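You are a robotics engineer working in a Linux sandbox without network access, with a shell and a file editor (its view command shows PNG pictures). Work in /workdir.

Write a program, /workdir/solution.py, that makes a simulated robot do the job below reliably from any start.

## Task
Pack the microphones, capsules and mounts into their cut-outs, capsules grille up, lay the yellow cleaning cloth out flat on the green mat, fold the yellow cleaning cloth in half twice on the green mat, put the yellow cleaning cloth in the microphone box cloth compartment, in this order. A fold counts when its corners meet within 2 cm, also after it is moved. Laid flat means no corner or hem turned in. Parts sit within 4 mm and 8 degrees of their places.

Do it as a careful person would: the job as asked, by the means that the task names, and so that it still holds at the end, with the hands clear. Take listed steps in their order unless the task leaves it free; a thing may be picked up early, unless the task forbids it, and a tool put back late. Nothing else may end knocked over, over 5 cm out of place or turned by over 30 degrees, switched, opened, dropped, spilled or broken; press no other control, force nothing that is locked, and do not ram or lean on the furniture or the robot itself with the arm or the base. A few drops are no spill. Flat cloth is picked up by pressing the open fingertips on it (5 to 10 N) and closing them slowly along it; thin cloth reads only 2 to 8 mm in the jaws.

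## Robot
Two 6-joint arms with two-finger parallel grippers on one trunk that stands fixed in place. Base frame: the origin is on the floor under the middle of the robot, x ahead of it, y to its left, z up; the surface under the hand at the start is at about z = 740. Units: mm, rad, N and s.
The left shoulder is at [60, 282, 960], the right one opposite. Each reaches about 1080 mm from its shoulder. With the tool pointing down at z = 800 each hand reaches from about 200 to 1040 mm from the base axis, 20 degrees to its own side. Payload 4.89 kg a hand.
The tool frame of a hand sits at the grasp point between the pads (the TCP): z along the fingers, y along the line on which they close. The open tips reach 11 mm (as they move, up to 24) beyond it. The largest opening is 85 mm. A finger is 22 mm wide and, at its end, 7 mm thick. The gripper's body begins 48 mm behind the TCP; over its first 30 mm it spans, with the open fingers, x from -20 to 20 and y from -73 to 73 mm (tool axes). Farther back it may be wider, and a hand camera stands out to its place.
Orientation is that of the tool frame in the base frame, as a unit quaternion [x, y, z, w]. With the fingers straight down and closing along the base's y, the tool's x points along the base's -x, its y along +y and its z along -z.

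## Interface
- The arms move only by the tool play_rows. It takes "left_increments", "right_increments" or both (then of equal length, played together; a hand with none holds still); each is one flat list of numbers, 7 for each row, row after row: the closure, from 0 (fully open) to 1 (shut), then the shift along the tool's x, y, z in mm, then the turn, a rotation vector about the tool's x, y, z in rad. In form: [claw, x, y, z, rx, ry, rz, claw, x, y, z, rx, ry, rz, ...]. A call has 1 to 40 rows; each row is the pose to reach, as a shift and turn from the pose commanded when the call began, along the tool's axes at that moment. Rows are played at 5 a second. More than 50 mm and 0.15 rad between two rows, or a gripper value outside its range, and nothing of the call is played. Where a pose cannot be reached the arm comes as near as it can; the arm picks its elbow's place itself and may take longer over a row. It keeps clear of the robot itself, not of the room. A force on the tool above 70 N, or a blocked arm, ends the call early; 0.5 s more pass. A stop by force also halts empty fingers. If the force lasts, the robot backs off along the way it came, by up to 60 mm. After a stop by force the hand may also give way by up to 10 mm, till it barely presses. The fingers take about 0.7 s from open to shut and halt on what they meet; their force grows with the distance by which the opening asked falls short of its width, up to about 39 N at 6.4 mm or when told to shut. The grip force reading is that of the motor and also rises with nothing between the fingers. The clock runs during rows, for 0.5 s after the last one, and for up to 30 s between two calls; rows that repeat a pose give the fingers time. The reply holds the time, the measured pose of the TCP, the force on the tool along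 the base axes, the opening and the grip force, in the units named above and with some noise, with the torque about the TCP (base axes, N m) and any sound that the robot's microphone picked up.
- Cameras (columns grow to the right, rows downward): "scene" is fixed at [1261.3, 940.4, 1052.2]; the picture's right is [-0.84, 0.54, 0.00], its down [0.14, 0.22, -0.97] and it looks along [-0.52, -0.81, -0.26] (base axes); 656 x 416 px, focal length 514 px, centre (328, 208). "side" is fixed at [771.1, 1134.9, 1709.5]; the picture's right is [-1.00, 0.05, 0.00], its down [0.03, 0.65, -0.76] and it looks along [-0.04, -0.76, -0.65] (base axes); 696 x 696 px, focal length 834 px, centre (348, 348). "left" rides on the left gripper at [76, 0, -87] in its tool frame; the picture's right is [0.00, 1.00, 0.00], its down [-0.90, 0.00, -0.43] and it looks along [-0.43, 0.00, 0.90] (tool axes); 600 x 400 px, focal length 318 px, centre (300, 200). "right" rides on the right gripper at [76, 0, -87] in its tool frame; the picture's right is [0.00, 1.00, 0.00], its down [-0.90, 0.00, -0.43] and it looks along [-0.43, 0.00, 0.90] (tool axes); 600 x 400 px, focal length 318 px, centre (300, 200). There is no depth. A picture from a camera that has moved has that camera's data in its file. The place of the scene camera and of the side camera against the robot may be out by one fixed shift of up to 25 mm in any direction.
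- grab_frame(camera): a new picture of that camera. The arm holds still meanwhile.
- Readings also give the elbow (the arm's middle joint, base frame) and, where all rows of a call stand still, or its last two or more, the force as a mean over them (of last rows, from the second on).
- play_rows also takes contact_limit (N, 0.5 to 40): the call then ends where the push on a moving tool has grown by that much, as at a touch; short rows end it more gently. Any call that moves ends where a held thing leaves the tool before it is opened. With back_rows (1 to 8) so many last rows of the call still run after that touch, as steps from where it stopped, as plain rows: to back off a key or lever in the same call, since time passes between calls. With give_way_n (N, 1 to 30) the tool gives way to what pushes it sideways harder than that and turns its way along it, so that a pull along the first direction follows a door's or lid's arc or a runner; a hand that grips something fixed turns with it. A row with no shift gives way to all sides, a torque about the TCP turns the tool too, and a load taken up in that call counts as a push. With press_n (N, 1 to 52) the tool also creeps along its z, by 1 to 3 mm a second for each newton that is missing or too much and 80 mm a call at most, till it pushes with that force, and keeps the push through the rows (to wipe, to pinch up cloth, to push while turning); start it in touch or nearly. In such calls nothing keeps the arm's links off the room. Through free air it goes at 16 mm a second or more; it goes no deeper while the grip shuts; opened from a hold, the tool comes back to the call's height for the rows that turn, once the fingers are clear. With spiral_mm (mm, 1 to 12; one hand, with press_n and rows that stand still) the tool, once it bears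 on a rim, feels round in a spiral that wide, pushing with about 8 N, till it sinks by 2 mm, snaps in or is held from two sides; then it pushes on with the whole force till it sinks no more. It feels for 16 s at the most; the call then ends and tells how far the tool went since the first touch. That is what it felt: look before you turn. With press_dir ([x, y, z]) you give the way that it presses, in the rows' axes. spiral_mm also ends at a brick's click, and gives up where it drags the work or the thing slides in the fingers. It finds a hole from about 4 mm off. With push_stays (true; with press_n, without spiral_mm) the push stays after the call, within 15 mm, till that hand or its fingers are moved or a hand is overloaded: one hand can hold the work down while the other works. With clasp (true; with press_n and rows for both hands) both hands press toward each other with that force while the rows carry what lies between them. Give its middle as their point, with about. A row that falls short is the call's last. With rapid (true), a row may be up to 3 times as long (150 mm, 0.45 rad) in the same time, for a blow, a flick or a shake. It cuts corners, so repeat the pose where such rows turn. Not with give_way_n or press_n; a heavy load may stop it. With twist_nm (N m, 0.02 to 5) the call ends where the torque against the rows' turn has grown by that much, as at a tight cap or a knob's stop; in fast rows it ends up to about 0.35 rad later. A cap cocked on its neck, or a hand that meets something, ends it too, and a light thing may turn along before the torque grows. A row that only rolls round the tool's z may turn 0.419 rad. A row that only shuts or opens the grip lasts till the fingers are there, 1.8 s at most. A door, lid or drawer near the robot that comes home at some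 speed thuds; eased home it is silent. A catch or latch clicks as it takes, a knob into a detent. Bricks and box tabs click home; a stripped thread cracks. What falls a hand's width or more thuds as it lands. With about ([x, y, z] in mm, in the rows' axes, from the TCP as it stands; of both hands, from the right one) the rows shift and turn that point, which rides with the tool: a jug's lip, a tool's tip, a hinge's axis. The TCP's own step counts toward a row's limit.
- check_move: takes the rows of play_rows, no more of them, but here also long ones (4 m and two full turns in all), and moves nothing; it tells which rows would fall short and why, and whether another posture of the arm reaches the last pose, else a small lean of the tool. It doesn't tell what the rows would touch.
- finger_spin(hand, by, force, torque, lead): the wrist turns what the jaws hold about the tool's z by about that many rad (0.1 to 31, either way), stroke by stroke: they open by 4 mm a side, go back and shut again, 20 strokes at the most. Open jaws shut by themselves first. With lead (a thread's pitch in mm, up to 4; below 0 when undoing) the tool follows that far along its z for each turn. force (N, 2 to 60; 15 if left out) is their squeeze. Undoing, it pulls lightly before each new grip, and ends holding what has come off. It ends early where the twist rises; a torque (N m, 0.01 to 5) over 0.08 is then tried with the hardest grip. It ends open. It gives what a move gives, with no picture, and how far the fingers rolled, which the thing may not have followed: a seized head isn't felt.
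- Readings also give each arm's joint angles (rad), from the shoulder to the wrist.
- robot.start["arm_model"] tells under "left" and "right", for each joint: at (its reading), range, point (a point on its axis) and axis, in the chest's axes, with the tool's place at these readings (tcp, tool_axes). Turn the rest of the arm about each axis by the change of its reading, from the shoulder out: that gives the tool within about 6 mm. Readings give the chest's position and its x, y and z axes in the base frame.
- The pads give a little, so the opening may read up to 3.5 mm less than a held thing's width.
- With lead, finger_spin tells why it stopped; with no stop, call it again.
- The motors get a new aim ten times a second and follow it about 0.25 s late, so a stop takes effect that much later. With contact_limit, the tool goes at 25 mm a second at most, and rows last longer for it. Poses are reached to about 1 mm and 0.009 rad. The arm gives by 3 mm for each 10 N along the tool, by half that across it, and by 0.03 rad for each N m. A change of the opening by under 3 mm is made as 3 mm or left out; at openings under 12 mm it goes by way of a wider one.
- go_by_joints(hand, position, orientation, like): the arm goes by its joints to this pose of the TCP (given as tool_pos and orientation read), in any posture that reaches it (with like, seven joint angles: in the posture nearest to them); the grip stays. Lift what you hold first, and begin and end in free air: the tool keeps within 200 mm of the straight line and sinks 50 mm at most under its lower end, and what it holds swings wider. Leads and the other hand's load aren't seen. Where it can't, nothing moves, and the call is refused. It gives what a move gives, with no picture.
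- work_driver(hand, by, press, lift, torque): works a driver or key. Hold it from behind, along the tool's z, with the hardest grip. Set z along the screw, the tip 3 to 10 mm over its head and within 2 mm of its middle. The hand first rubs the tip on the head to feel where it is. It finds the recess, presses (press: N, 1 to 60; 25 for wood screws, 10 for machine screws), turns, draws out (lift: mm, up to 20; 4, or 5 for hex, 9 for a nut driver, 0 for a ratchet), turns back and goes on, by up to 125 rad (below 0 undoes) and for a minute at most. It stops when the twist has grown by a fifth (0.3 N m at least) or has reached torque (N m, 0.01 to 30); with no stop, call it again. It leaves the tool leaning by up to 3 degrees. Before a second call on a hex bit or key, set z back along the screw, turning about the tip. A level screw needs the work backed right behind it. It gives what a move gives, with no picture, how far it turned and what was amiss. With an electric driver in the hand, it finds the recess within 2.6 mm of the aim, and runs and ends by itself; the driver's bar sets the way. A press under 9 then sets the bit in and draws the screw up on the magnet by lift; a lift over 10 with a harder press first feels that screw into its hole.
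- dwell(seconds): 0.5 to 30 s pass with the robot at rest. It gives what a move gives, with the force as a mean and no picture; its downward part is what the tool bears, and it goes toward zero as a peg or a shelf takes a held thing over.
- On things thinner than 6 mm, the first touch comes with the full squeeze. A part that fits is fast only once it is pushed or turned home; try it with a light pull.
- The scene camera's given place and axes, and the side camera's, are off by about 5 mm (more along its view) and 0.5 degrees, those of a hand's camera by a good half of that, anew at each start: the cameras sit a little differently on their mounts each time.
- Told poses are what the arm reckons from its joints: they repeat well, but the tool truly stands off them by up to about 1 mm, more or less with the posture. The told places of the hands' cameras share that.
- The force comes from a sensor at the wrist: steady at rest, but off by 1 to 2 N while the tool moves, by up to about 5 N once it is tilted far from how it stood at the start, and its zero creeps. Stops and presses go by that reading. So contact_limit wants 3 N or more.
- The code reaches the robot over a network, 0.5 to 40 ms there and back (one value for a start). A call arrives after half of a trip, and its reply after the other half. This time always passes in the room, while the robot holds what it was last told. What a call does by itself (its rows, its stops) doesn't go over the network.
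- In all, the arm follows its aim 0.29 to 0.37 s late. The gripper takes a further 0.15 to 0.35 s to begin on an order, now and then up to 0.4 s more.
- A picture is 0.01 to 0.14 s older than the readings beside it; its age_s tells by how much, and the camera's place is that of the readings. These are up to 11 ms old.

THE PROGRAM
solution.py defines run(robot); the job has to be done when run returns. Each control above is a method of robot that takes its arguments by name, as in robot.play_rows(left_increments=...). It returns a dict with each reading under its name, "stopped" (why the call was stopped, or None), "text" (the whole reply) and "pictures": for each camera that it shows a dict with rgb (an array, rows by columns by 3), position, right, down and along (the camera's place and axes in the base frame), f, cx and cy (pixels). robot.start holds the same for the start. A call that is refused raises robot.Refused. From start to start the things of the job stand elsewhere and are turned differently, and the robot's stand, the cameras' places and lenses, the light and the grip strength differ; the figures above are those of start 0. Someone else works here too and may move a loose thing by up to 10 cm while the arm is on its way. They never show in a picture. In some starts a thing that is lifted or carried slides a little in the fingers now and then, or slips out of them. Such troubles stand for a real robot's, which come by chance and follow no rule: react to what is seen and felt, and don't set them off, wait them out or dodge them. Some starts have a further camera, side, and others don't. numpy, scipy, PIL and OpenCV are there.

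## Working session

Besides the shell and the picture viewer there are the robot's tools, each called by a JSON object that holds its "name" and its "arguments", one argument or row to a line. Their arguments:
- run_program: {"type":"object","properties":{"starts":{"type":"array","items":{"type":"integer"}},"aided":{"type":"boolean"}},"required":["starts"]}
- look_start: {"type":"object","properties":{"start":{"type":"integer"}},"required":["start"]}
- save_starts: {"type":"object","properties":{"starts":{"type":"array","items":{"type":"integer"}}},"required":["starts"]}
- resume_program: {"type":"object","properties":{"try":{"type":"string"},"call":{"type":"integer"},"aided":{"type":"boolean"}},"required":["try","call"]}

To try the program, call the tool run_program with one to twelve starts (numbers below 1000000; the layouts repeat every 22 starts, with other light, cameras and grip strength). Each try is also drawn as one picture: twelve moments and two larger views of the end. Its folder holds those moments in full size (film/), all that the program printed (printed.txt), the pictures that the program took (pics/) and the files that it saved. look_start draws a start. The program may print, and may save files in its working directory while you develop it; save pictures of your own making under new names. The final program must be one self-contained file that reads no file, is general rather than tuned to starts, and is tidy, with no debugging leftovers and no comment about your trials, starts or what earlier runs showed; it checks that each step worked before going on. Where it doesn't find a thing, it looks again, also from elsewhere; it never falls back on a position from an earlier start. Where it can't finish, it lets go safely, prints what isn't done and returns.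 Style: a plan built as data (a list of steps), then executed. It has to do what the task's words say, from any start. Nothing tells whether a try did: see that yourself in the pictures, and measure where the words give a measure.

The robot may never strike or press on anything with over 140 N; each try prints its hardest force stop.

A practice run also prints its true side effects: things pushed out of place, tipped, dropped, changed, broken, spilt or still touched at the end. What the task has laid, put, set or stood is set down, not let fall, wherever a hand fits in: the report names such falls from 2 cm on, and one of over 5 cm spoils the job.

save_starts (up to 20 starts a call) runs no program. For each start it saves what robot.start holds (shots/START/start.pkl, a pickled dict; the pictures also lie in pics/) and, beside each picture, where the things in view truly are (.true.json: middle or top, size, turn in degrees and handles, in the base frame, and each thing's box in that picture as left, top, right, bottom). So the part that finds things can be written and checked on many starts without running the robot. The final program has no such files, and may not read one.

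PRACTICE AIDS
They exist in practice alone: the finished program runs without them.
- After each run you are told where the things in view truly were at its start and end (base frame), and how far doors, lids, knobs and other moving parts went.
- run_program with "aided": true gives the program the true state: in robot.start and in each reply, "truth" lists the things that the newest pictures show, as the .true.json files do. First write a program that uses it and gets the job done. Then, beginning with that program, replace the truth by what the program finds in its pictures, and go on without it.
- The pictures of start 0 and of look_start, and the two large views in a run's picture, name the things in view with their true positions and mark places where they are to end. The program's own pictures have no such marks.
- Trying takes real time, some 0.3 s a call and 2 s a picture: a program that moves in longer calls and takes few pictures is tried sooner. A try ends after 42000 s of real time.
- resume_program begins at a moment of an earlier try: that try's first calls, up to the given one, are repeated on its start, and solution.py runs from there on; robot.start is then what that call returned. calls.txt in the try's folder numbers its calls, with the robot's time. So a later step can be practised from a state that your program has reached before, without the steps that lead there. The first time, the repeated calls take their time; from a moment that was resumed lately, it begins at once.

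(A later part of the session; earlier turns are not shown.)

```bash
cd /workdir && cat fin/d_cloth.py fin/g_hands.py
```

```text
# ---------------------------------------------------------------- the mat and the cloth

MAT_HALF = (185.0, 200.0)         # the mat's x points away from the robot, its y to the left
SIDE = 292.0                      # of the square cloth


def find_mat(picture, around):
    """Pose of the mat and the share of its edge that the picture confirms."""
    def pattern(x, y):
        beyond = np.maximum(abs(x) - MAT_HALF[0], abs(y) - MAT_HALF[1])
        return [(beyond < 0) - 3.0 * ((beyond > 0) & (beyond < 30)), -3.0 * (beyond < 0)]

    pose = match(picture, around, 250, 0.0, ("green", "wood"), pattern, 0.2)
    if pose is None:
        return None, 0.0
    outline = np.array(rectangle((0, 0), MAT_HALF, 10, 20, (0, 0), "red"))
    fits = [fit_outline([picture], outline, pose + [0, 0, yaw], (12, 6, 3))[:2] for yaw in (0, np.pi / 2)]
    pose, share = max(fits, key=lambda fit: fit[1])
    return pose + [0, 0, np.pi * (heading(pose[2]) @ at(pose, 0) < 0)], share


def find_front_edge(picture, mat):
    """The mat's x at which the table ends before it, or None."""
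    x, y = np.meshgrid(-MAT_HALF[0] - 5 - np.arange(150.0), np.arange(-MAT_HALF[1], MAT_HALF[1], 3.0))
    pixels = project(picture, placed(mat, np.dstack([x, y, 0 * x])))
    rgb = sample(picture["rgb"].astype(np.float32), pixels)
    rows = (in_sight(picture, pixels) & (rgb[..., 1] - rgb[..., 2] < 0.19 * rgb.sum(2)))[:, :60].all(1)
    if rows.sum() < 15:
        return None
    profile = np.median(rgb[rows], axis=0)
    change = np.linalg.norm(profile[4:] - profile[:-4], axis=1)
    first = np.argmax(change > 0.5 * change.max())
    return x[0, 2 + first + change[first:first + 6].argmax()] if change.max() > 30 else None


def yellow_area(picture, around, half=450.0, height=1.0):
    """The outline of the largest yellow area as points 1 mm apart, and whether all of it is in sight."""
    chart = Chart(picture, np.r_[around[:2], 0.0], half, height, half / 450.0)
    found = blobs(ndimage.binary_opening(chart.shows("yellow"), iterations=2), 1500)
    ground = chart.shows("green", "wood")
    if not found or not ground.any():
        return None, False
    red, green, blue = np.moveaxis(chart.hue, 2, 0)
    pale = chart.seen & (green - blue > np.median((green - blue)[ground]) + 0.05) & (red - green < 0.8 * (green - blue))
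    yellow = np.any(found, axis=0)
    mask = blobs(ndimage.binary_closing(pale & ndimage.binary_dilation(yellow, iterations=40), iterations=2) | yellow, 1)[0]
    contour = max(cv2.findContours(mask.astype(np.uint8), cv2.RETR_EXTERNAL, cv2.CHAIN_APPROX_NONE)[0], key=len)
    points = chart.point(ndimage.gaussian_filter1d(contour[::-1, 0].astype(float), 1.0, axis=0, mode="wrap"))
    way = np.r_[0, np.cumsum(np.linalg.norm(np.diff(points, axis=0), axis=1))]
    points = np.stack([np.interp(np.arange(way[-1]), way, axis) for axis in points.T], 1)
    return points, not (mask & ~ndimage.binary_erosion(chart.seen, iterations=3)).any()


def bare_table(picture, mat, box):
    """A chart round the mat, and its cells on which nothing but the box stands."""
    chart = Chart(picture, mat, 760.0, 0.0, 2.0)
    wood, light, warmth = chart.shows("wood"), chart.rgb.sum(2), cv2.blur(chart.hue[..., 0] - chart.hue[..., 2], (3, 3))
    beside = wood & (clearance(chart.points, box, BOX_HALF) < 100)
    bare = wood & (light > 0.5 * np.median(light[beside])) & (warmth > 0.7 * np.median(warmth[beside]))
    bare |= clearance(chart.points, mat, MAT_HALF) < 8
    solid = placed(box, [(x * BOX_HALF[0], y * BOX_HALF[1], z) for x in (-1, 1) for y in (-1, 1) for z in (0, RIM + 8)])
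    hull = cv2.convexHull(chart.cell(on_level(picture, project(picture, solid), TABLE)).round().astype(np.int32))
    hidden = cv2.fillConvexPoly(np.zeros(bare.shape, np.uint8), hull, 1)
    return chart, bare & ~chart.shows("yellow") | ndimage.binary_dilation(hidden, iterations=4)


Corner = namedtuple("Corner", "point out angle gap hems lengths")


def straight_run(points):
    """A point on, the direction of and the length of the straight line with which these points begin."""
    best = None
    for count in range(20, len(points), 4):
        part = points[5:count]
        middle = part.mean(0)
        along = np.linalg.svd(part - middle, full_matrices=False)[2][0]
        if best and abs((part - middle) @ np.cross(UP, along)).max() > 1.5 + 0.012 * count:
            break
        if count <= 40:
            line = middle, along * np.sign(along @ (part[-1] - part[0]))
        best = (*line, float(count))
    return best


def corners_of(outline):
    """The outline's tips; `gap` tells by how much a tip falls short of the point where its two sides meet."""
    before, after = np.roll(outline, 16, 0) - outline, np.roll(outline, -16, 0) - outline
    bend = np.pi - np.arctan2(np.cross(after, before)[:, 2], (after * before).sum(1)) % (2 * np.pi)
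    corners = []
    for index in np.flatnonzero((bend > 0.6) & (bend == ndimage.maximum_filter1d(bend, 25, mode="wrap"))):
        ahead = np.roll(outline, -index, 0)
        (first, one, long_one), (second, other, long_other) = (straight_run(way[:330]) for way in (ahead, ahead[::-1]))
        meet = first + one * np.cross(second - first, other)[2] / max(np.cross(one, other)[2], 0.2)
        out = unit(np.cross(other - one, UP)) * -1.0
        gap = (meet - ahead[0]) @ out
        point = meet if np.linalg.norm(meet - ahead[0]) < 5 else ahead[0]
        corners.append(Corner(point, out, np.arccos(np.clip(one @ other, -1, 1)), gap, (one, other), (long_one, long_other)))
    return corners


def edge_point(path, distance, sense):
    """The first point of the outline, walked in this sense, that lies so far from its beginning, as a tip that is no corner."""
    index = int(np.argmax(np.linalg.norm(path - path[0], axis=1) > distance))
    along = sense * unit(path[(index + 15) % len(path)] - path[index - 15])
    return Corner(path[index], np.cross(along, UP), np.pi, 0.0, (along, -along), (0.0, 0.0))


def trueness(corner):
    """From 0 to 1: how much the tip looks like a corner of the cloth itself."""
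    square = np.exp(-((corner.angle - np.pi / 2) / 0.3) ** 2)
    sharp = np.exp(-(max(corner.gap - 2.0, 0.0) / 3.0) ** 2)
    return square * sharp * np.sqrt(np.minimum(corner.lengths, 80).sum() / 160)


def area_of(outline):
    return abs(np.cross(outline - outline[0], np.roll(outline, 1, 0) - outline[0])[:, 2].sum()) / 2


def quadrangle(outline, mat):
    """Corners where the sides of an open or folded cloth meet: near right, far right, far left and near left."""
    flat = within(mat, outline)[:, :2]
    rough = cv2.boxPoints(cv2.minAreaRect(np.float32(flat)))
    rough = rough[np.argsort([angle_of(point - rough.mean(0)) for point in rough])]
    lines = []
    for start, end in zip(np.roll(rough, 1, 0), rough):
        length = np.linalg.norm(end - start)
        along, off = ((flat - start) @ axis for axis in (unit(end - start), unit(end - start)[::-1] * [-1, 1]))
        near = flat[(abs(along - length / 2) < length / 2 - 15) & (abs(off) < 45)]
        dx, dy, x, y = cv2.fitLine(np.float32(near if len(near) > 10 else [start, end]), cv2.DIST_HUBER, 1.5, 0.01, 0.01).ravel()
        lines.append(np.cross([x, y, 1.0], [x + dx, y + dy, 1.0]))
    meets = np.cross(lines, np.roll(lines, -1, 0))
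    points = placed(mat, np.c_[meets[:, :2] / meets[:, 2:], np.zeros(4)])
    corners = []
    for point, *others in zip(points, np.roll(points, -1, 0), np.roll(points, 1, 0)):
        hems = [unit(other - point) for other in others]
        out = -unit(hems[0] + hems[1])
        corners.append(Corner(point, out, np.arccos(hems[0] @ hems[1]), -((outline - point) @ out).max(),
                              hems, [np.linalg.norm(other - point) for other in others]))
    return corners


# ---------------------------------------------------------------- pinching and carrying the cloth

LAYER = 2.0                       # the cloth's thickness
RIGHT_HEM = -180.0                # the mat's y at which the cloth's right side is to lie
GATHERED = 8.0                    # the opening down to which the fingers close under a press
FIRM = 12.0                       # the least grip force of fingers that are truly shut

Hold = namedtuple("Hold", "spot line width cost", defaults=[0.0])       # a pinch; its closing line points to the outer finger
Grip = namedtuple("Grip", "hold tip axes twist last_axes")


def shortening(opening):
    """By how much the open fingers are shorter than the shut ones."""
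    return 56.7 - np.sqrt(57.0 ** 2 - (opening / 2 - 6.0) ** 2)


def edge_drop(axes, opening=0.0):
    """How far the lowest edge of the fingers lies under the point between their tips."""
    return 11 * abs(axes[2, 0]) + (7 + opening / 2) * abs(axes[2, 1]) - shortening(opening)


def tilted(axes, toward, angle):
    """The axes with the hand's body tipped toward this direction."""
    return turn(np.cross(UP, toward) * angle) @ axes


def descent(end, way, length, run_up):
    """Points along which a hanging cloth is drawn down, so that its lower edge is swept back and it lies without slack."""
    return [end - way * back + UP * up for back, up in ((length + run_up, length + 12), (length - 25, length - 38), (30, 24), (0, 0))]


def arcs(starts, goals, twist):
    """For each hand (point, turn made) on the way to its goal, while the pair turns about its middle."""
    first, last = (np.mean(list(points.values()), 0) for points in (starts, goals))
    shares = np.linspace(0.0, 1.0, 2 + int(abs(twist) / 0.3) * (len(starts) - 1))[:-1]
    return {hand: [((1 - share) * (first + turn(UP * share * twist) @ (starts[hand] - first))
                    + share * (last + turn(UP * (share - 1) * twist) @ (goals[hand] - last)), turn(UP * share * twist))
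                   for share in shares] for hand in starts}


class ClothHands:
    """Pinches the cloth, carries it and lets it go, with one hand or both."""

    def __init__(self, scene):
        self.scene, self.rig, self.arms = scene, scene.rig, scene.arms

    def mat_axis(self, quarters=0):
        return heading(self.scene.mat[2] + quarters * np.pi / 2)

    def front(self):
        """The mat's x at which the cloth's near side is to lie."""
        return next((x for x in np.arange(-166, -110, 8.0)
                     if self.arms["left"].reaches(self.scene.on_mat(x + 38, 60), tool_down(0), 40)), -110.0)

    def may_pinch(self, spot):
        box = self.scene.box
        return (clearance(spot, box, BOX_HALF) > 30 and within(self.scene.mat, spot)[0] > self.scene.edge + 24
                or clearance(spot, compartment_of(box), COMPARTMENT_HALF) < -40)

    def run_up(self, ends, way, length):
        """The longest run-up for a descent that the hands can reach."""
        for run_up in (75, 60, 45, 35, 25):
            starts = {hand: descent(end, way, length, run_up)[0] + 15 * heading(self.arms[hand].bearing(end)) for hand, end in ends.items()}
            if all(self.arms[hand].reaches(start, self.arms[hand].stretched(start, tool_down(0.0))) for hand, start in starts.items()):
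                return run_up
        return 15

    def options(self, hand, holds, twist, swing, course, dodges):
        """The ways in which this hand can take the cloth and bring it along, as (cost, grip, poses)."""
        arm = self.arms[hand]
        for hold, side, dodge in itertools.product(holds, (np.pi / 2, -np.pi / 2), dodges):
            yaw, spot = hold.line + side, at(hold.spot, TABLE + level_at(self.scene.box, hold.spot))
            lean = arm.upright(spot, yaw, dodge)
            if lean is None or not self.may_pinch(spot):
                continue
            axes = tool_down(yaw, lean)
            last_axes = tool_down(yaw + twist, arm.upright(course[-1], yaw + twist, dodge, 0.36) or dodge)
            tip = spot + heading(yaw) * np.clip(60 * lean, -8, 8) + UP * edge_drop(axes, hold.width)
            carried = [(point, made @ axes) for point, made in swing] + [(point, last_axes) for point in course]
            poses = [(tip, axes, hold.width), (tip - heading(hold.line) * hold.width / 2, axes, 0.0)]
            poses += [(point, arm.stretched(point, attitude), 0.0) for point, attitude in carried]
            rolls = np.array([arm.posture(*pose[:2])[1] for pose in poses])
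            if all(arm.reaches(*pose[:2]) for pose in poses[:1] + poses[2:]) and (len(dodges) == 1 or abs(np.diff(rolls)).max() < 2.0):
                cost = hold.cost + 1.5 * abs(lean) + np.hypot(*poses[-1][1][2, :2]) + 0.05 * abs(rolls).max() + 0.2 * np.ptp(rolls)
                yield cost, Grip(hold, tip, axes, twist, last_axes), poses

    def plan(self, holds, twist, courses):
        """The best grips out of each hand's holds with which the cloth can be turned so far and follow the courses; or None."""
        swings = arcs({hand: own[0].spot + UP * 90 for hand, own in holds.items()}, {hand: own[0] for hand, own in courses.items()}, twist)
        dodges = (0.0,) if len(holds) == 1 else (0.0, 0.15, -0.15, 0.3, -0.3, 0.45, -0.45)
        options = [list(self.options(hand, own, twist, swings[hand], courses[hand], dodges)) for hand, own in holds.items()]
        for choice in sorted(itertools.product(*options), key=lambda choice: sum(option[0] for option in choice)):
            grips, poses = ({hand: option[index] for hand, option in zip(holds, choice)} for index in (1, 2))
            if len(holds) == 1 or (self.rig.gap({hand: own[:2] for hand, own in poses.items()}) > 4 and self.rig.gap(poses) > 4
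                                   and self.rig.gap(self.rig.rows(self.approach(grips, 1), 45.0)) > 4):
                return grips
        return None

    def approach(self, grips, layers):
        """The ways of the open fingertips to just over the cloth."""
        ways = {}
        for hand, grip in grips.items():
            now, tip = self.arms[hand].tip, grip.tip + UP * (LAYER * layers + 1)
            ways[hand] = [(tip + UP * rise, grip.axes, grip.hold.width) for rise in (70, 28, 9, 0)]
            ways[hand] = ways[hand][2:] if np.linalg.norm(now - tip) < 25 else [(at(now, max(now[2], TABLE + 60)),)] + ways[hand]
        return ways

    def holds(self, hand, least=0.25):
        return self.arms[hand].opening == 0 and self.rig.read(hand, "opening") > least and self.rig.read(hand, "grip_force") > 1.5

    def shut(self, hands):
        """Shuts the fingers in a move of its own; those that halt without force are eased and shut again."""
        for attempt in range(3):
            if attempt:
                self.rig.move(**{hand: [(None, None, max(GATHERED, self.rig.read(hand, "opening") + 4))] for hand in hands})
            self.rig.move(**{hand: [(None, None, 0.0)] for hand in hands})
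            hands = [hand for hand in hands if self.rig.read(hand, "grip_force") < FIRM]
            if not hands:
                return

    def pinch(self, grips, layers=1, slide=1.0, least=0.25):
        """Presses the open fingertips on the cloth and shuts them; with `slide` the inner finger keeps its place."""
        rig, missing = self.rig, grips
        for attempt in range(3):
            if rig.move(**self.approach(missing, layers)):
                break
            rows = {}
            for hand, (hold, _, axes, *_) in missing.items():
                out = axes[:, 1] * np.sign(axes[:, 1] @ heading(hold.line))
                closing = list(np.linspace(hold.width, GATHERED, 6)) + [GATHERED]
                rows[hand] = [(self.arms[hand].tip - slide * out * (hold.width - opening) / 2, axes, opening)
                              for opening in [hold.width] * 4 + closing]
            rig.play(rows, press_n=8 + attempt)
            self.shut(missing)
            rig.move(step=8, hold=1, **{hand: [(self.arms[hand].tip + UP * 14,)] for hand in missing})
            log("PINCH", attempt, layers, {hand: (rig.read(hand, "opening"), rig.read(hand, "grip_force"), round(57 * np.hypot(*grips[hand].axes[2, :2]))) for hand in missing})
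            for hand in missing:
                self.arms[hand].sync(rig.reply)
            missing = {hand: grip._replace(hold=grip.hold._replace(width=grip.hold.width + 4),
                                           tip=grip.tip - 4 * slide * heading(grip.hold.line))
                       for hand, grip in missing.items() if not self.holds(hand, least)}
            if not missing:
                return True
            rig.move(**{hand: [(None, None, 36.0)] for hand in missing})
        self.set_down()
        return False

    def low(self, hand, point, axes, opening=0.0):
        """The pose in which the lowest edge of the fingers is as high as this point."""
        axes = self.arms[hand].stretched(point, axes)
        return point + UP * edge_drop(axes, opening), axes, opening

    def raised(self, hand):
        tip = self.arms[hand].tip
        return (at(tip, max(tip[2], TABLE + 100)),)

    def follow(self, ways, step):
        """Moves the pinched cloth along the ways; if it is lost, sets down what is left."""
        stopped = self.rig.move(step=step, hold=1, **ways)
        if stopped or not all(map(self.holds, ways)):
            log("LOST", stopped, [self.rig.read(hand, "opening") for hand in ways])
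            self.set_down()
            return False
        return True

    def hoist(self, grips, goals, height, step):
        """Lifts the cloth straight up to this height and swings it to the goals."""
        twist = next(iter(grips.values())).twist
        swings = arcs({hand: at(self.arms[hand].tip, TABLE + height) for hand in grips}, goals, twist)
        return self.follow({hand: [(point, made @ grip.axes) for point, made in swings[hand]] + [(goals[hand], grip.last_axes)]
                            for hand, grip in grips.items()}, step)

    def carry(self, grips, courses, step):
        return self.follow({hand: [self.low(hand, point, grips[hand].last_axes) for point in course]
                            for hand, course in courses.items()}, step)

    def sweep(self, grips, ends, length):
        """Lets go, and brushes the pinched ridge down and outward with the inner finger."""
        ways = {}
        for hand, grip in grips.items():
            out = heading(grip.hold.line + grip.twist)
            ways[hand] = [self.low(hand, ends[hand] + out * share * length, grip.last_axes, 16.0)
                          for share in (0, 0, 0, 0, 0.15, 0.3, 0.5, 0.75, 1)]
            ways[hand] += [(ways[hand][-1][0] + UP * rise,) for rise in (10, 35, 75)]
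        if self.rig.move(**ways):
            self.set_down()

    def unpinch(self, grips):
        """Opens under a light press, the inner finger at rest, so that the outer one draws the pinched ridge flat."""
        rows = {}
        for hand, grip in grips.items():
            arm, out, wide = self.arms[hand], heading(grip.hold.line + grip.twist), grip.hold.width + 24
            rows[hand] = [(arm.tip + out * opening / 2 + UP * (edge_drop(arm.axes, opening) - edge_drop(arm.axes)), arm.axes, opening)
                          for opening in [0, 0, 0, 6, 12, 12, *np.arange(18, wide, 6), wide, wide]]
        self.rig.play(rows, press_n=4)
        self.rig.move(step=20, **{hand: [(self.arms[hand].tip + UP * 10,), (self.arms[hand].tip + UP * 70,)] for hand in grips})

    def set_down(self):
        """Lets go and lifts the hands clear; a cloth that hangs from them is first drawn down on the mat."""
        scene, rig = self.scene, self.rig
        depths = {hand: within(scene.mat, arm.tip)[0] - scene.edge for hand, arm in self.arms.items() if self.holds(hand)}
        holder = next((hand for hand, depth in depths.items() if depth < 44 or self.arms[hand].tip[2] > TABLE + 60), None)
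        if holder and min(depths.values()) < 150:
            inward = (150 - min(depths.values())) * self.mat_axis()
            rig.move(step=25, **{hand: [self.raised(hand), (self.raised(hand)[0] + inward,)] for hand in HANDS})
        free = [hand for hand in HANDS if hand != holder]
        rig.move(**{hand: [(None, None, max(self.arms[hand].opening, 30.0))] for hand in free})
        rig.move(**{hand: [self.raised(hand)] for hand in free})
        if holder:
            arm, end = self.arms[holder], scene.on_mat(self.front() + 60, RIGHT_HEM + 45, LAYER + 4)
            scene.travel(holder, at(arm.tip, TABLE + 380), arm.axes, 0.0)
            if rig.move(step=35, **{holder: [self.low(holder, point, arm.axes) for point in descent(end, -self.mat_axis(), 280, 20)]}):
                rig.move(step=5, options={"contact_limit": 5}, **{holder: [(at(arm.tip, TABLE + 30),)]})
            rig.move(**{holder: [(None, None, 30.0)]})
            rig.move(**{holder: [self.raised(holder)]})
            scene.cloth = scene.on_mat(0, -120)
```

```bash
cd /workdir && cat fin/h_flatten.py fin/j_plan.py fin/dev.py
```

```text
# ---------------------------------------------------------------- laying the cloth flat

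PINCH_WIDTH = 32.0
MOST_SPREADS = 60                 # over the whole job


def holds_at(corner, wish):
    """Pinches with both fingertips on this tip of the outline; best is a closing line turned by `wish` from its middle."""
    half, holds = np.clip(corner.angle / 2, 0.55, 0.95), []
    normals = np.array([heading(angle_of(corner.out) + sign * (np.pi / 2 - half)) for sign in (1, -1)])
    for swing in np.radians([-45, -22, 0, 22, 45]):
        line = angle_of(corner.out) + swing
        insets = (PINCH_WIDTH / 2 + 7) * abs(normals @ heading(line)) + 11 * abs(normals @ heading(line + np.pi / 2)) + 3
        spot = corner.point[:2] - np.linalg.solve(normals[:, :2], insets)
        holds.append(Hold(at(spot, TABLE), line, PINCH_WIDTH, 0.6 * abs(swing - wish)))
    return sorted(holds, key=lambda hold: hold.cost)


def inset(corner, hold, twist):
    """From the tip to the finger that stays, when both are turned so far."""
    return turn(UP * twist) @ at(hold.spot - hold.width / 2 * heading(hold.line) - corner.point, 0)


class Flattener(ClothHands):
    """Hangs the cloth from two corners and draws it down on the mat, again and again till it lies flat."""

    def __init__(self, scene):
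        super().__init__(scene)
        self.random = np.random.default_rng(0)
        self.areas = []           # the share of the cloth that lay open, before each move
        self.laid = []            # where the held tips were let go, and how sure it was that they are corners
        self.trail = None         # the way in which the cloth trailed behind the hands
        self.turned = True        # whether the last move turned the cloth
        self.combed = False       # whether it drew the cloth over the table's edge
        self.accepted = None      # the number of moves after which it last lay flat

    def flatten(self):
        while len(self.areas) < MOST_SPREADS:
            outline = self.scene.see_cloth()
            if self.lies_flat(outline) and self.accepted != len(self.areas):
                self.laid, self.trail, self.accepted = [], None, len(self.areas)
                return
            self.areas.append(area_of(outline) / SIDE ** 2)
            moves = self.finishing_moves(outline) + self.opening_moves(outline)
            self.laid, self.trail = [], None
            if not any(move() for _, move in sorted(moves, key=lambda entry: -entry[0])[:40]):
                self.fetch(outline)
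        raise Hopeless("the cloth does not come to lie flat")

    def lies_flat(self, outline):
        """Whether the outline is the full square with all its corners, on the mat and placed for folding."""
        area, shortest, bluntest = (np.interp(len(self.areas), (18, 36), limits) for limits in ((1.01, 0.995), (284, 278), (9.5, 12)))
        if area_of(outline) < area * SIDE ** 2:
            return False
        square = quadrangle(outline, self.scene.mat)
        points = within(self.scene.mat, [corner.point for corner in square])[:, :2]
        tips = np.array([outline[(outline @ corner.out).argmax()] for corner in square])
        return (all(corner.lengths[0] < SIDE + 20 and abs(corner.angle - np.pi / 2) < 0.09 and corner.gap < bluntest for corner in square)
                and np.linalg.norm(tips - np.roll(tips, 1, 0), axis=1).min() > shortest
                and (abs(points) < np.add(MAT_HALF, 8)).all() and points[:2, 1].mean() < RIGHT_HEM + 25)

    def finishing_moves(self, outline):
        """For a cloth that is nearly open: spreads by one of its sides that comb out the worse corners, as (worth, move)."""
        if self.areas[-1] < 0.75:
            return []
        square = quadrangle(outline, self.scene.mat)
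        flaws = [max(corner.gap - 8, 0) for corner in square]
        if self.areas[-1] < 0.85 and max(flaws) > 20:
            return []
        near_right, far_right, far_left, near_left = (
            corner._replace(point=corner.point - max(corner.gap - 5, 0) * corner.out) for corner in square)
        again = self.turned and flaws[0] > flaws[2] + 0.3 * flaws[1]
        back = self.combed and flaws[1] > 10 and flaws[0] + flaws[3] < 3
        stale = self.combed and not self.turned and self.areas[-1] < self.areas[-2] + 0.04
        sides = [(7 + 4 * again - 5.5 * stale, far_left, far_right, 1), (9, far_right, near_right, 1),
                 (6 + 6 * back, near_left, near_right, -1), (5, near_right, far_right, -1)]
        return [(worth, partial(self.spread, left, right, sense)) for worth, left, right, sense in sides
                if abs(np.linalg.norm(left.point - right.point) - SIDE) < 70]

    def sureness(self, corner, outline):
        """From 0 to 1: how sure it is that this tip is a corner: by its looks, now or when it was taken, or as it hung lowest."""
        signs = [trueness(corner)] + [0.7 * was for point, was in self.laid if np.linalg.norm((point - corner.point)[:2]) < 30]
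        if self.trail is not None and corner.angle < 2.6:
            signs.append(0.45 * np.exp(-(((outline - corner.point) @ self.trail).max() / 50) ** 2))
        return max(signs)

    def opening_moves(self, outline):
        """Draws by one tip and spreads by two, as (worth, move); worth most are sure corners with a straight hem between them."""
        corners, moves = corners_of(outline), []
        stuck = len(self.areas) % 4 == 0 and max(self.areas[-4:]) < 0.6
        for corner in corners:
            sure = self.sureness(corner, outline)
            moves.append((sure - 0.3 + 2 * stuck + 0.2 * self.random.random(), partial(self.draw, corner)))
            ahead = np.roll(outline, -np.linalg.norm(outline - corner.point, axis=1).argmin(), 0)
            for sense, path in ((-1, ahead[::-1]), (1, ahead)):
                for other in corners * (sense < 0) + [edge_point(path, 200.0, sense)]:
                    chord = other.point - corner.point
                    edge = path[:np.linalg.norm(path - other.point, axis=1).argmin() + 1]
                    length, inward = np.linalg.norm(chord), sense * np.cross(UP, unit(chord))
                    if not 130 < length < SIDE + 20 or np.mean((outline - corner.point) @ inward > 0) < 0.6:
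                        continue
                    straight = np.exp(-(abs((edge - corner.point) @ inward).max() / 14) ** 2)
                    again = sum(np.linalg.norm((point - tip.point)[:2]) < 50 for point, _ in self.laid for tip in (corner, other)) > 1
                    worth = (sure + self.sureness(other, outline) + 0.3 * length / SIDE - 1.5 * again + 0.2 * self.random.random()
                             + 0.4 * straight * (length / SIDE + (length > SIDE - 30)))
                    first, second = (corner, other)[::sense]
                    moves += [(worth, partial(self.spread, first, second, -1)), (worth + 0.05, partial(self.spread, second, first, 1))]
        return moves

    def fetch(self, outline):
        """Takes the cloth wherever a hand can, and draws it down on the mat."""
        inner = np.float32(outline[::4, :2])
        spots = [at(spot, TABLE) for spot in itertools.product(*map(np.arange, inner.min(0), inner.max(0), (12, 12)))
                 if cv2.pointPolygonTest(inner, tuple(map(float, spot)), True) > 16]
        for hand, arm in self.arms.items():
            for spot in sorted(spots, key=lambda spot: np.linalg.norm(spot - arm.base) + 40 * self.random.random()):
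                over = {hand: [spot + UP * 120]}
                grips = self.plan({hand: [Hold(spot, arm.bearing(spot) + np.pi / 2, 44.0)]}, 0.0, over)
                if grips:
                    log("FETCH", hand, within(self.scene.mat, spot)[:2])
                    if self.pinch(grips, 2, 0.0) and self.carry(grips, over, 25.0):
                        self.set_down()
                    return
        raise Halt("the cloth is out of reach")

    def draw(self, corner):
        """Draws the cloth out by this tip to the mat's right side, where both hands reach it; False if it can't be taken."""
        scene = self.scene
        goal, way = scene.on_mat(self.front() + 230, RIGHT_HEM - 12, LAYER + 1), heading(scene.mat[2] - 1.25)
        along = at(goal - corner.point, 0)
        dragged = np.linalg.norm(along) > 80 and unit(along) @ corner.out > 0.2 and unit(along) @ way > 0.4
        holds, twist = holds_at(corner, 0.0), wrap(angle_of(way) - angle_of(corner.out))

        def courses(hold):
            end = goal + inset(corner, hold, twist)
            if dragged:
                return {"left": [hold.spot + 0.25 * (end - hold.spot) + UP * 45, end - way * 30 + UP * 24, end]}
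            return {"left": [at((hold.spot + scene.on_mat(-60, 0)) / 2, TABLE + 390)] + descent(end, way, 340, 25)}

        grips = self.plan({"left": holds}, twist, courses(holds[0]))
        if grips is None:
            return False
        log("DRAW", within(scene.mat, corner.point)[:2].round().tolist(), round(trueness(corner), 2), dragged)
        if self.pinch(grips) and self.carry(grips, courses(grips["left"].hold), 35.0):
            self.unpinch(grips)
            scene.cloth, self.laid, self.trail = (goal + scene.on_mat(-60, 150)) / 2, [(goal, trueness(corner))], -way
        self.turned, self.combed = True, False
        return True

    def spread(self, left, right, sense):
        """Hangs the cloth from these two tips, stretches it and draws it down flat; False if the hands can't take them.

        With sense -1 it is drawn toward the robot, with +1 away from it, over the table's edge, which combs it out.
        """
        scene, corners = self.scene, {"left": left, "right": right}
        way, aside, front = sense * self.mat_axis(), self.mat_axis(1), self.front()
        twist = wrap(angle_of(aside) - angle_of(left.point - right.point))

        def courses(holds, span):
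            insets = {hand: inset(corners[hand], holds[hand], twist) for hand in HANDS}
            back = {hand: np.clip(-way @ insets[hand], 10, 45) for hand in HANDS}
            y = RIGHT_HEM + np.clip(aside @ insets["right"], 25, 45)
            ends = {hand: scene.on_mat(front + SIDE / 2 + sense * (SIDE / 2 - back[hand]), y + span * (hand == "left"), LAYER + 1)
                    for hand in HANDS}
            length = SIDE - np.mean(list(back.values()))
            if sense > 0 and front < scene.edge + 64:
                edge = front + length - scene.edge + 6
                combing = [(edge - 120, length + 65), (edge + 40, length + 45), (edge + 40, 150), (edge - 25, 40), (30, 24), (0, 0)]
                return {hand: [end - way * short + UP * up for short, up in combing] for hand, end in ends.items()}
            run_up = self.run_up(ends, way, length)
            return {hand: [end - way * 200 + UP * (length + 65)] + descent(end, way, length, run_up) for hand, end in ends.items()}

        holds = {"left": holds_at(left, sense * np.pi / 4), "right": holds_at(right, -sense * np.pi / 4)}
        span = np.clip(np.linalg.norm(left.point - right.point) - 90, 120, SIDE - 105)
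        slack, taut = (courses({hand: own[0] for hand, own in holds.items()}, width) for width in (span, span + 55))
        grips = self.plan(holds, twist, {hand: slack[hand][:1] + taut[hand][1:3] + slack[hand][1:] for hand in HANDS})
        if grips is None:
            return False
        log("SPREAD", sense, round(np.degrees(twist)), [(within(scene.mat, c.point)[:2].round().tolist(), round(trueness(c), 2), round(np.degrees(wrap(grips[h].hold.line - angle_of(c.out))))) for h, c in corners.items()])
        holds = {hand: grip.hold for hand, grip in grips.items()}
        self.turned, self.combed = abs(twist) > 0.6, sense > 0
        if not (self.pinch(grips) and self.hoist(grips, {hand: own[0] for hand, own in courses(holds, span).items()}, 100.0, 35.0)):
            return True
        self.rig.move(step=4, options={"contact_limit": 3}, left=[(courses(holds, SIDE - 45)["left"][0],)])
        for arm in self.arms.values():
            arm.sync(self.rig.reply)
        taut = courses(holds, aside @ (self.arms["left"].tip - self.arms["right"].tip) - 4)
        log("WIDTH", round(aside @ (self.arms["left"].tip - self.arms["right"].tip)), [self.rig.read(hand, "opening") for hand in HANDS])
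        if not all(map(self.holds, HANDS)):
            self.set_down()
        elif self.carry(grips, {hand: own[1:-1] for hand, own in taut.items()}, 30.0) and self.touch_down(grips, taut, way):
            self.unpinch(grips)
            self.laid = [(taut[hand][-1] - inset(corners[hand], holds[hand], twist), trueness(corners[hand])) for hand in HANDS]
            scene.cloth, self.trail = scene.on_mat(front + SIDE / 2, RIGHT_HEM + SIDE / 2), -way
        return True

    def touch_down(self, grips, courses, way):
        """Lowers the hands inward, if they have the room, and slides them out again, so that the hanging tips are not laid under."""
        outs = {hand: heading(grip.hold.line + grip.twist) for hand, grip in grips.items()}
        self.rig.move(step=30, hold=1, **{hand: [self.low(hand, courses[hand][-1] - out * (20 + 12 * max(way @ out, 0)), grips[hand].last_axes)]
                                          for hand, out in outs.items()})
        return self.carry(grips, {hand: course[-1:] for hand, course in courses.items()}, 10.0)


# ---------------------------------------------------------------- the plan

Step = namedtuple("Step", "name action tries back_to", defaults=[3, None])       # after a failure, work goes on at `back_to` or here


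def make_plan(scene, packer, flattener, folder):
    packing = [Step(f"pack {kind} {number}", partial(packer.pack, kind, index))
               for kind in ("microphone", "capsule", "mount") for number, index in ((1, 1), (2, 0))]
    flatten = "lay the cloth out flat"
    return [
        Step("find the box", scene.locate_box),
        *packing,
        Step("check the packed parts", packer.check, 3, packing[0].name),
        Step("find the mat", scene.locate_mat),
        Step("slide the box off the mat", packer.park_box),
        Step("find the table's edge", scene.locate_edge),
        Step(flatten, flattener.flatten, 6),
        Step("fold the cloth in half", folder.fold_once, 8, flatten),
        Step("fold it in half again", folder.fold_again, 6, flatten),
        Step("turn its corners to the front", folder.turn_round, 6, flatten),
        Step("put it in its compartment", folder.stow, 6, flatten),
        Step("check the packed parts again", packer.check, 1),
    ]


def execute(plan, failures, recover):
    """Does the steps in their order, going back where one fails; returns those that are left undone."""
    names, tries, index = [step.name for step in plan], [step.tries for step in plan], 0
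    while index < len(plan) and all(tries):
        step = plan[index]
        try:
            log("STEP", step.name)
            step.action()
            index += 1
        except failures as reason:
            print(f"{step.name}: {reason}")
            log("FAILED", step.name, reason)
            tries[index] = 0 if isinstance(reason, Hopeless) else tries[index] - 1
            if tries[index]:
                index = names.index(step.back_to or step.name)
            recover()
    return names[index:]


def run(robot):
    scene = Scene(robot)
    packer, flattener, folder = Packer(scene), Flattener(scene), Folder(scene)

    def let_go():
        if scene.edge is None:
            for hand in HANDS:
                packer.let_go(hand, max(scene.arms[hand].opening, 36.0))
        else:
            folder.set_down()

    tidying = [Step("slide the box back", packer.return_box),
               Step("clear the hands", lambda: scene.go("left", *scene.rest_pose("left")))]
    undone = [name for plan in (make_plan(scene, packer, flattener, folder), tidying)
              for name in execute(plan, (Halt, robot.Refused), let_go)]
    print("Not done: " + "; ".join(undone) if undone else "All steps are done.")


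import pickle, time, traceback
np.set_printoptions(precision=1, suppress=True, linewidth=200, legacy='1.25')
_LOG = open("log.txt", "w")
def log(*a):
    print(*a, file=_LOG, flush=True)
class DevRobot:
    def __init__(s, robot):
        s.r = robot; s.start = dict(robot.start); s.start.setdefault('arm_model', {'left': {'point': [[60, 420, 0]]}, 'right': {'point': [[60, -420, 0]]}}); s.Refused = robot.Refused; s.n = 0; s.truth = robot.start.get("truth"); s.t = 0; s.last = robot.start; s.calls = 0
    def __getattr__(s, name):
        f = getattr(s.r, name)
        def g(**kw):
            r = f(**kw); s.calls += 1
            if r.get("truth"): s.truth = r["truth"]
            if "time" in r:
                rows = max([len(v) // 7 for k, v in kw.items() if k.endswith("_increments")] or [0])
                if r["time"] - s.t < rows / 5 and not r["stopped"]: log("EARLY", r["text"].replace("\n", " | ")[:1500])
                s.t = r["time"]; s.last = r
                hs = [h for h in HANDS if h + "_increments" in kw]
                log(f"  #{s.calls} t={s.t} n={max([len(kw[h+'_increments'])//7 for h in hs] or [0])}", *[f"{h[0]} {r[h+'_tool_pos']} F{r[h+'_force']} o{r[h+'_opening']} g{r[h+'_grip_force']}" for h in hs], *([r["stopped"][:150]] if r["stopped"] else []), *[f"{k}: {v}" for k, v in r.items() if "sound" in k or "short" in k or "heard" in k])
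            if name == "grab_frame":
                s.n += 1
                p = r["pictures"][kw["camera"]]
                d = {k: v for k, v in p.items() if k != "rgb"}
                d.update(png=cv2.imencode(".png", p["rgb"])[1], truth=r.get("truth"), reading={k: v for k, v in s.last.items() if k not in ("pictures", "text", "truth")}, call=s.calls)
                pickle.dump(d, open(f"p{s.n:03d}_{kw['camera']}.pkl", "wb"))
                c = s.thing("yellow cleaning cloth")
                log(f"  #{s.calls} pic p{s.n:03d} {kw['camera']}", *([np.array(c[0]["own_corners"]).astype(int).tolist(), c[0]["lies_open"], c[0]["top_z"]] if c and r.get("truth") else []))
            return r
        return g
    def thing(s, name):
        return [x for x in (s.truth or []) if x["name"] == name]
WALL = [1e9]
def truth(scene):
    T=scene.rig.robot.thing('yellow cleaning cloth')
    return (within(scene.mat,np.array(T[0]['own_corners'],float)),T[0]['lies_open'],T[0]['top_z']-740) if T else (np.zeros((4,3)),0,0)
def stage(scene,name,outline=None):
    c,o,z=truth(scene)
    d=dict(name=name,pic=scene.rig.robot.n,t=scene.rig.robot.t,true=c.round().tolist(),open=o,top=z,spread=float(np.linalg.norm(c[:,None,:2]-c[:,:2],axis=2).max().round()),spread3=float(np.linalg.norm(c[:,None]-c,axis=2).max().round()))
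    if outline is not None:
        q=quadrangle(outline,scene.mat); d.update(area=round(area_of(outline)/292**2,3),quad=[within(scene.mat,k.point)[:2].round().tolist() for k in q],gaps=[round(k.gap,1) for k in q])
    log('STAGE',d)
_see=Scene.see_cloth
def see(scene,height=540.,*a):
    if height>500 and scene.rig.robot.t>WALL[0]: raise KeyboardInterrupt
    o=_see(scene,height,*a); stage(scene,{540:'look',360:'fold1',300:'fold2'}[int(height)],o); return o
Scene.see_cloth=see
_cs=Folder.check_stowed
def cs(f):
    try: _cs(f)
    finally: stage(f.scene,'stowed')
Folder.check_stowed=cs
def peek(f,name,cam='scene'):
    f.rig.picture(cam); c,o,z=truth(f.scene); log('PEEK',name,f.rig.robot.n,c.round().tolist(),'sp',np.linalg.norm(c[:,None]-c,axis=2).max().round(),[within(f.scene.mat,a.tip).round().tolist() for a in f.arms.values()],[f.rig.read(h,'opening') for h in HANDS])
_fo=Folder.follow
def fo(f,ways,step):
    if step==23.: peek(f,'gripped','left')
    r=_fo(f,ways,step)
    if step==23.: peek(f,'laid','left')
    return r
Folder.follow=fo
_run=run
def main(robot): _run(robot)
def run(robot):
    try: main(DevRobot(robot))
    except KeyboardInterrupt: print('out of time')
    except Exception as e: log(traceback.format_exc()); print('EXC',repr(e)[:100])
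```

```bash
cd /workdir && cat fin/i_fold.py
```

```text
# ---------------------------------------------------------------- folding and stowing

RIDGE, TWO_LAYERS, FOUR_LAYERS = 1.2, 1.2, 2.15       # the least openings of fingers that hold these
HALF = 148.5                      # the width of the halved cloth, with its rounded crease
CREASE = -189.0                   # the mat's y at which the first crease is to lie
SCOOP = -0.85                     # the hands' tilt at the table's edge
STAND = 110.0                     # the plate that bears the arms reaches so far ahead of them

# A point of the fingertips' course. The hand's body is tipped by `tilt` toward `line`, the direction of the closing line.
Station = namedtuple("Station", "point line tilt opening", defaults=[0.0])


def length_of(corners):
    near_right, far_right, far_left, near_left = corners
    return np.linalg.norm(far_right + far_left - near_right - near_left) / 2


def on_toe(toe, axes, opening):
    """The pose of a tilted hand in which the pad of its lower finger ends at this point."""
    return toe + axes[:, 1] * np.sign(axes[2, 1]) * opening / 2 + axes[:, 2] * shortening(opening), axes, opening


class Folder(ClothHands):
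    """Folds the cloth and stows it.

    A pinch from above takes the top layer alone. So it serves for the first fold only;
    after that the cloth is slid a little over the table's edge and taken there by its faces.
    """

    corners = None            # of the folded cloth as it was last seen, near right first

    def look(self, oblong):
        square = quadrangle(self.scene.see_cloth(*((360.0, 3.0, np.pi / 2) if oblong else (300.0, 5.0))), self.scene.mat)
        self.corners = np.array([corner.point for corner in square])
        return square

    def check_fold(self, length):
        """Looks whether the folded cloth has this length, and its width and full corners."""
        square = self.look(length > HALF)
        excess = np.array([corner.lengths[0] for corner in square]) - [length, HALF, length, HALF]
        log("MEASURED", excess, [round(corner.gap, 1) for corner in square])
        if excess.max() > 9 or excess.min() < -12 or max(corner.gap for corner in square) > 12:
            raise Halt("the cloth's sides and corners do not meet as they should")

    def fold_once(self):
        """Pinches up the middle line, so that both halves hang down together, and draws them down on their side."""
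        scene, way = self.scene, self.mat_axis(-1)
        corners = [corner.point for corner in quadrangle(scene.last_outline, scene.mat)]
        right, left = (corners[0] + corners[1]) / 2, (corners[2] + corners[3]) / 2
        middle = scene.on_mat(max(self.front() + 140, -20), CREASE + 15, 2 * LAYER + 0.7)
        along, length = unit(left - right), length_of(corners) / 2 - 20
        line = angle_of(along) + np.pi / 2
        twist, inward = wrap(angle_of(way) - line), {"left": -along, "right": along}
        spots = {"left": left - along * 17, "right": right + along * 17}

        def courses(tips):
            ends = {hand: middle + turn(UP * twist) @ at(tip - (left + right) / 2 - 1.5 * inward[hand], 0) for hand, tip in tips.items()}
            return {hand: descent(end, way, length, self.run_up(ends, way, length)) for hand, end in ends.items()}

        grips = self.plan({hand: [Hold(spot, line, 40.0)] for hand, spot in spots.items()}, twist, courses(spots))
        if grips is None:
            raise Halt("the hands can't reach the line of the fold")
        ways = courses({hand: grip.tip for hand, grip in grips.items()})
        tops = {hand: course[0] + UP * 15 for hand, course in ways.items()}
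        if not (self.pinch(grips, 1, 0.0, RIDGE) and self.hoist(grips, tops, tops["left"][2] - TABLE, 28.0) and self.carry(grips, ways, 25.0)):
            raise Halt("the hands lost the cloth")
        self.sweep(grips, {hand: course[-1] for hand, course in ways.items()}, 36.0)
        scene.cloth = middle - 60 * way
        self.check_fold(2 * HALF)

    def poses_along(self, courses):
        """For each hand the poses at its stations, all with one lean, which is as small as its reach allows; or None."""
        options = {hand: [] for hand in courses}
        for (hand, course), side, lean in itertools.product(courses.items(), (1, -1), np.arange(-0.6, 0.71, 0.05)):
            arm = self.arms[hand]
            poses = [(point, tilted(tool_down(line + side * np.pi / 2, side * lean), heading(line), tilt), opening)
                     for point, line, tilt, opening in course]
            rolls = np.array([arm.posture(*pose[:2])[1] for pose in poses])
            if all(arm.reaches(*pose[:2], 3.0) for pose in poses) and abs(np.diff(rolls)).max() < 2.0:
                if room_at_box(self.scene.box, np.concatenate([arm.body(*pose) for pose in poses])) > 0:
                    options[hand].append((lean ** 2 + 0.01 * abs(rolls).max(), poses))
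        for choice in sorted(itertools.product(*options.values()), key=lambda choice: sum(cost for cost, _ in choice)):
            poses = {hand: option[1] for hand, option in zip(options, choice)}
            if self.rig.gap(poses) > 4:
                log("POSES", [round(cost ** 0.5, 2) for cost, _ in choice])
                return poses
        return None

    def slide(self, courses):
        """Presses the open fingertips on the cloth at the first of their stations, and slides it along the others."""
        rig = self.rig
        poses = self.poses_along({hand: [course[0]._replace(point=course[0].point + UP * 68)] + course for hand, course in courses.items()})
        if poses is None:
            raise Halt("the hands can't reach the folded cloth")
        must(rig.move(**{hand: [self.raised(hand), over] + [self.low(hand, at(spot, TABLE + rise), axes, opening) for rise in (25, 12, 4, 4)]
                         for hand, (over, (spot, axes, opening), *_) in poses.items()}))
        rig.play({hand: [(self.arms[hand].tip + spot - own[1][0], axes, opening) for spot, axes, opening in own[1:2] * 7 + own[1:] + own[-1:] * 2]
                  for hand, own in poses.items()}, press_n=6)
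        rig.move(step=15, **{hand: [(self.arms[hand].tip + UP * rise,) for rise in (10, 70)] for hand in poses})

    def slide_to_edge(self, length, overhang):
        """Slides the cloth of this length till it juts so far over the table's edge."""
        scene = self.scene
        goal = scene.on_mat(scene.edge - overhang + length, CREASE + HALF / 2)
        for attempt in range(5):
            near_right, far_right, far_left, near_left = self.corners
            if abs(np.linalg.norm(far_left - far_right) - HALF) > 14 or not -overhang < length_of(self.corners) - length < 10:
                break
            far, axis = (far_right + far_left) / 2, unit(far_right + far_left - near_right - near_left)
            twist = wrap(scene.mat[2] - angle_of(axis))
            log("SLIDE", (within(scene.mat, far) - within(scene.mat, goal))[:2], round(np.degrees(twist), 1))
            if (abs(within(scene.mat, far) - within(scene.mat, goal))[:2] < [4 + attempt, 6 + attempt]).all() and abs(twist) < 0.05:
                return
            offsets = {hand: corner - far - axis * (length - overhang - 42) + np.cross(UP, axis) * inset + UP * 12
                       for hand, corner, inset in (("left", far_left, -20), ("right", far_right, 20))}
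            count = 3 + int(np.linalg.norm(goal - far) / 14 + 8 * abs(twist))
            self.slide({hand: [Station(point, scene.mat[2], 0.0, 40.0) for point in np.linspace(far + offset, goal + turn(UP * twist) @ offset, count)]
                        for hand, offset in offsets.items()})
            scene.cloth = goal - self.mat_axis() * length / 2
            self.look(length > 1.5 * HALF)
        raise Halt("the cloth does not slide to the table's edge as it is")

    def turn_round(self):
        """Turns the folded cloth to the left on the mat, so that its four corners come to the near side."""
        scene, (near_right, far_right, far_left, near_left) = self.scene, self.corners
        start, goal = self.corners.mean(0), scene.on_mat(scene.edge + 115, CREASE + HALF / 2 + 15)
        twist = wrap(scene.mat[2] + np.pi / 2 - angle_of(far_right + far_left - near_right - near_left))
        lines = angle_of(far_left - near_right) + np.linspace(0, twist, 24)
        self.slide({"left": [Station(middle + 10 * heading(line) + UP * 12, line, 0.0, FULL_OPEN)
                             for middle, line in zip(np.linspace(start, goal, 24), lines)]})
        scene.cloth = goal
        self.check_fold(HALF)

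    def scoop(self, y):
        """The stations at which a hand comes down before the table's edge, reaches under the jutting cloth and holds it."""
        scene = self.scene
        return [Station(scene.on_mat(scene.edge + x, y, z), scene.mat[2], SCOOP, opening)
                for x, z, opening in ((-20, 85, 70.0), (-20, -15, 70.0), (22, -15, 70.0), (-6, 4, 0.0))]

    def take_at_edge(self, poses, least):
        """Raises the jutting cloth on the lower fingers and shuts the upper ones on it; lets go again unless both hold all its layers."""
        rig, ahead = self.rig, self.mat_axis()

        def ways(*steps):
            return {hand: [on_toe(own[3][0] + ahead * (x - 11 * abs(own[3][1][:, 0] @ ahead)) + UP * z, own[3][1], opening)
                           for x, z, opening in steps] for hand, own in poses.items()}

        must(rig.move(**{hand: [self.raised(hand)] + way for hand, way in ways((-40, 60, 70.0), (-40, -40, 70.0)).items()}))
        rising = [(0, -34, 70.0), (-8, -22, 62.0), (-8, -8, 48.0)] + [(0, 0, opening) for opening in (36, 28, 20, 13, GATHERED)]
        if not (rig.move(step=12, hold=1, **ways((0, -40, 70.0))) or rig.move(step=8, **ways(*rising))):
            self.shut(HANDS)
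            log("EDGE", [(rig.read(hand, "opening"), rig.read(hand, "grip_force")) for hand in HANDS])
            if all(self.holds(hand, least) for hand in HANDS):
                return True
        rig.move(step=12, **ways((0, 0, 36.0), (-4, -30, 70.0), (-40, -40, 70.0), (-40, 60, 70.0)))
        return False

    def bring(self, poses):
        if not self.follow(poses, 23.0):
            raise Halt("the hands lost the cloth")

    def release(self, way, opening):
        """Opens the upper fingers and draws the hands off the cloth's end, this way."""
        ways = {}
        for hand, arm in self.arms.items():
            tip = on_toe(arm.tip + UP, arm.axes, opening)[0]
            ways[hand] = [(tip, None, opening)] + [(tip + way * out + UP * rise,) for out, rise in ((20, 4), (30, 22), (30, 60))]
        self.rig.move(step=10, **ways)

    def fold_again(self):
        """Takes the halved cloth by its near end and brings that over to its far end."""
        scene, corners = self.scene, self.corners
        if scene.on_mat(scene.edge - 120, CREASE)[0] < self.arms["left"].base[0] + STAND:
            raise Hopeless("the robot's stand leaves the hands no room at the table's edge")
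        lengths = {"left": np.linalg.norm(corners[2] - corners[3]), "right": np.linalg.norm(corners[1] - corners[0])}
        for overhang in (25.0, 31.0, 28.0):
            self.slide_to_edge(length_of(corners), overhang)
            near_right, far_right, far_left, near_left = within(scene.mat, self.corners)
            sides = {"left": (near_left[1] - 12, far_left - [0, 12, 0]), "right": (near_right[1] + 12, far_right + [0, 12, 0])}
            poses = next(filter(None, (self.poses_along({hand: self.flip(*side, lengths[hand], tilt) for hand, side in sides.items()})
                                       for tilt in (0.5, 0.42, 0.35, 0.2))), None)
            if poses is None:
                raise Halt("the hands can't reach under the cloth")
            if self.take_at_edge(poses, TWO_LAYERS):
                self.bring({hand: own[4:7] for hand, own in poses.items()})
                shift = self.drift()
                self.bring({hand: [(tip + share * shift, axes) for share, (tip, axes, _) in zip(
                    (0.5, 0.8, 1.0), own[7:9] + [self.low(hand, at(own[9][0], TABLE + 5.5), own[9][1])])] for hand, own in poses.items()})
                self.release(self.mat_axis(), 16.0)
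                scene.cloth = self.corners[1:3].mean(0) - self.mat_axis() * HALF / 2
                return self.check_fold(HALF)
            self.look(True)
        raise Halt("the hands do not get both layers")

    def drift(self):
        """By how much the cloth has shifted as it was taken; seen at its far end, half way through the flip."""
        scene, most = self.scene, 16
        chart = Chart(scene.picture("left"), np.r_[self.corners[2, :2], scene.mat[2]], 90.0, 3.0, 1.0)
        before = cv2.fillPoly(np.zeros_like(chart.seen, np.float32), [np.int32(chart.cell(scene.last_outline).round())], 1.0)
        now = np.float32(chart.shows("yellow")) - chart.shows("green")
        shift = most - np.array(cv2.minMaxLoc(cv2.matchTemplate(before, now[most:-most, most:-most], cv2.TM_CCORR))[3])
        log("DRIFT", shift)
        return turn(UP * scene.mat[2]) @ at(shift * (abs(shift) > 3) * (abs(shift) < most), 0)

    def flip(self, y, far, length, tilt):
        """The stations that bring the near end of a side of this length, taken at this y, to its far end; the last is for letting go."""
        scene, start = self.scene, self.scene.edge - 5.5
        end = 2 * far[0] - length - start + 1
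        hinge, radius = (start + end) / 2 + 6, (end - start) / 2 - 8
        arc = [(hinge - radius * np.cos(angle), radius * np.sin(angle), angle / np.pi, leaning)
               for angle, leaning in ((0.39, -0.6), (1.03, -0.3), (1.57, 0.0), (2.1, tilt / 2), (2.65, tilt))]
        return self.scoop(y) + [Station(scene.on_mat(x, y + share * (far[1] - y), z), scene.mat[2], leaning)
                                for x, z, share, leaning in arc + [(end, 14, 1.0, tilt), (end + 24, 36, 1.0, tilt)]]

    def stow(self):
        """Takes the folded cloth by the side with its corners, lets it hang and draws it into the compartment."""
        scene, length = self.scene, length_of(self.corners)
        for overhang in (32.0, 36.0, 29.0):
            self.slide_to_edge(length, overhang)
            scene.inspect()
            ways = [heading(scene.box[2] + quarter * np.pi / 2) for quarter in range(4)]
            costs = [abs(wrap(angle_of(way) - scene.mat[2] - np.pi - 0.7)) + more for way, more in zip(ways, (0.0, 0.9, 0.0, 0.6))]
            plans = ((ways[index], self.poses_along(self.into_box(ways[index], tilt)))
                     for tilts in ((0.52, 0.42), (0.3, 0.62)) for index in np.argsort(costs) for tilt in tilts)
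            way, poses = next((plan for plan in plans if plan[1]), (None, None))
            if poses is None:
                raise Halt("the hands can't bring the cloth to the box")
            log("STOW", round(np.degrees(wrap(angle_of(way) - scene.mat[2] - np.pi))), round(np.degrees(angle_of(way) - scene.box[2])) % 360, round(poses["left"][-1][1][2, 1], 2))
            if self.take_at_edge(poses, FOUR_LAYERS):
                scene.cloth = at(compartment_of(scene.box), TABLE)
                self.bring({hand: own[4:-1] for hand, own in poses.items()})
                self.release(way, 36.0)
                return self.check_stowed()
            self.look(False)
        raise Halt("the hands do not get all layers")

    def into_box(self, way, tilt):
        """For each hand the stations from the table's edge into the compartment, leading this way; the last is for letting go."""
        scene, ahead, corners = self.scene, self.scene.mat[2], within(self.scene.mat, self.corners)
        length, twist = corners[1:3, 0].mean() - scene.edge + 3, wrap(angle_of(way) - ahead - np.pi)
        y, half = (corners[3, 1] + corners[0, 1]) / 2, (corners[3, 1] - corners[0, 1]) / 2 - 14
        end = placed(scene.box, [0, COMPARTMENT + 6, FLOOR + 14]) + way * (length - HALF / 2 - 4)
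        above, *down = descent(end, way, length, 85)
        swing = np.linspace(scene.on_mat(scene.edge + 100, y, length + 25), above + UP * 25, 5)
        middle = [Station(scene.on_mat(scene.edge + 20, y, 50), ahead, -0.6)]
        middle += [Station(point, ahead + share * twist, -tilt) for point, share in zip(swing, np.linspace(0, 1, 5))]
        middle += [Station(point, ahead + twist, -tilt) for point in down]
        middle += [Station(end + way * 14 + UP * 14, ahead + twist, -tilt, 36.0)]
        return {hand: self.scoop(y + side * half) + [station._replace(point=station.point + side * half * heading(station.line + np.pi / 2))
                                                     for station in middle] for hand, side in zip(HANDS, (1, -1))}

    def check_stowed(self):
        """Looks whether the cloth lies within the compartment and is still as small as it was folded."""
        for attempt in range(3):
            picture = self.scene.inspect(attempt)
            compartment = compartment_of(self.scene.box)
            outline, whole = yellow_area(picture, compartment, height=FLOOR + 6)
            if outline is not None and whole:
                size = cv2.minAreaRect(np.float32(outline[:, :2]))[1]
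                log("STOWED", np.array(size), round(clearance(outline, compartment, COMPARTMENT_HALF).max(), 1), round(area_of(outline) / HALF ** 2, 2))
                if clearance(outline, compartment, COMPARTMENT_HALF).max() < 4 and HALF - 25 < min(size) and max(size) < HALF + 13:
                    return
        raise Halt("the cloth does not lie folded in its compartment")
```

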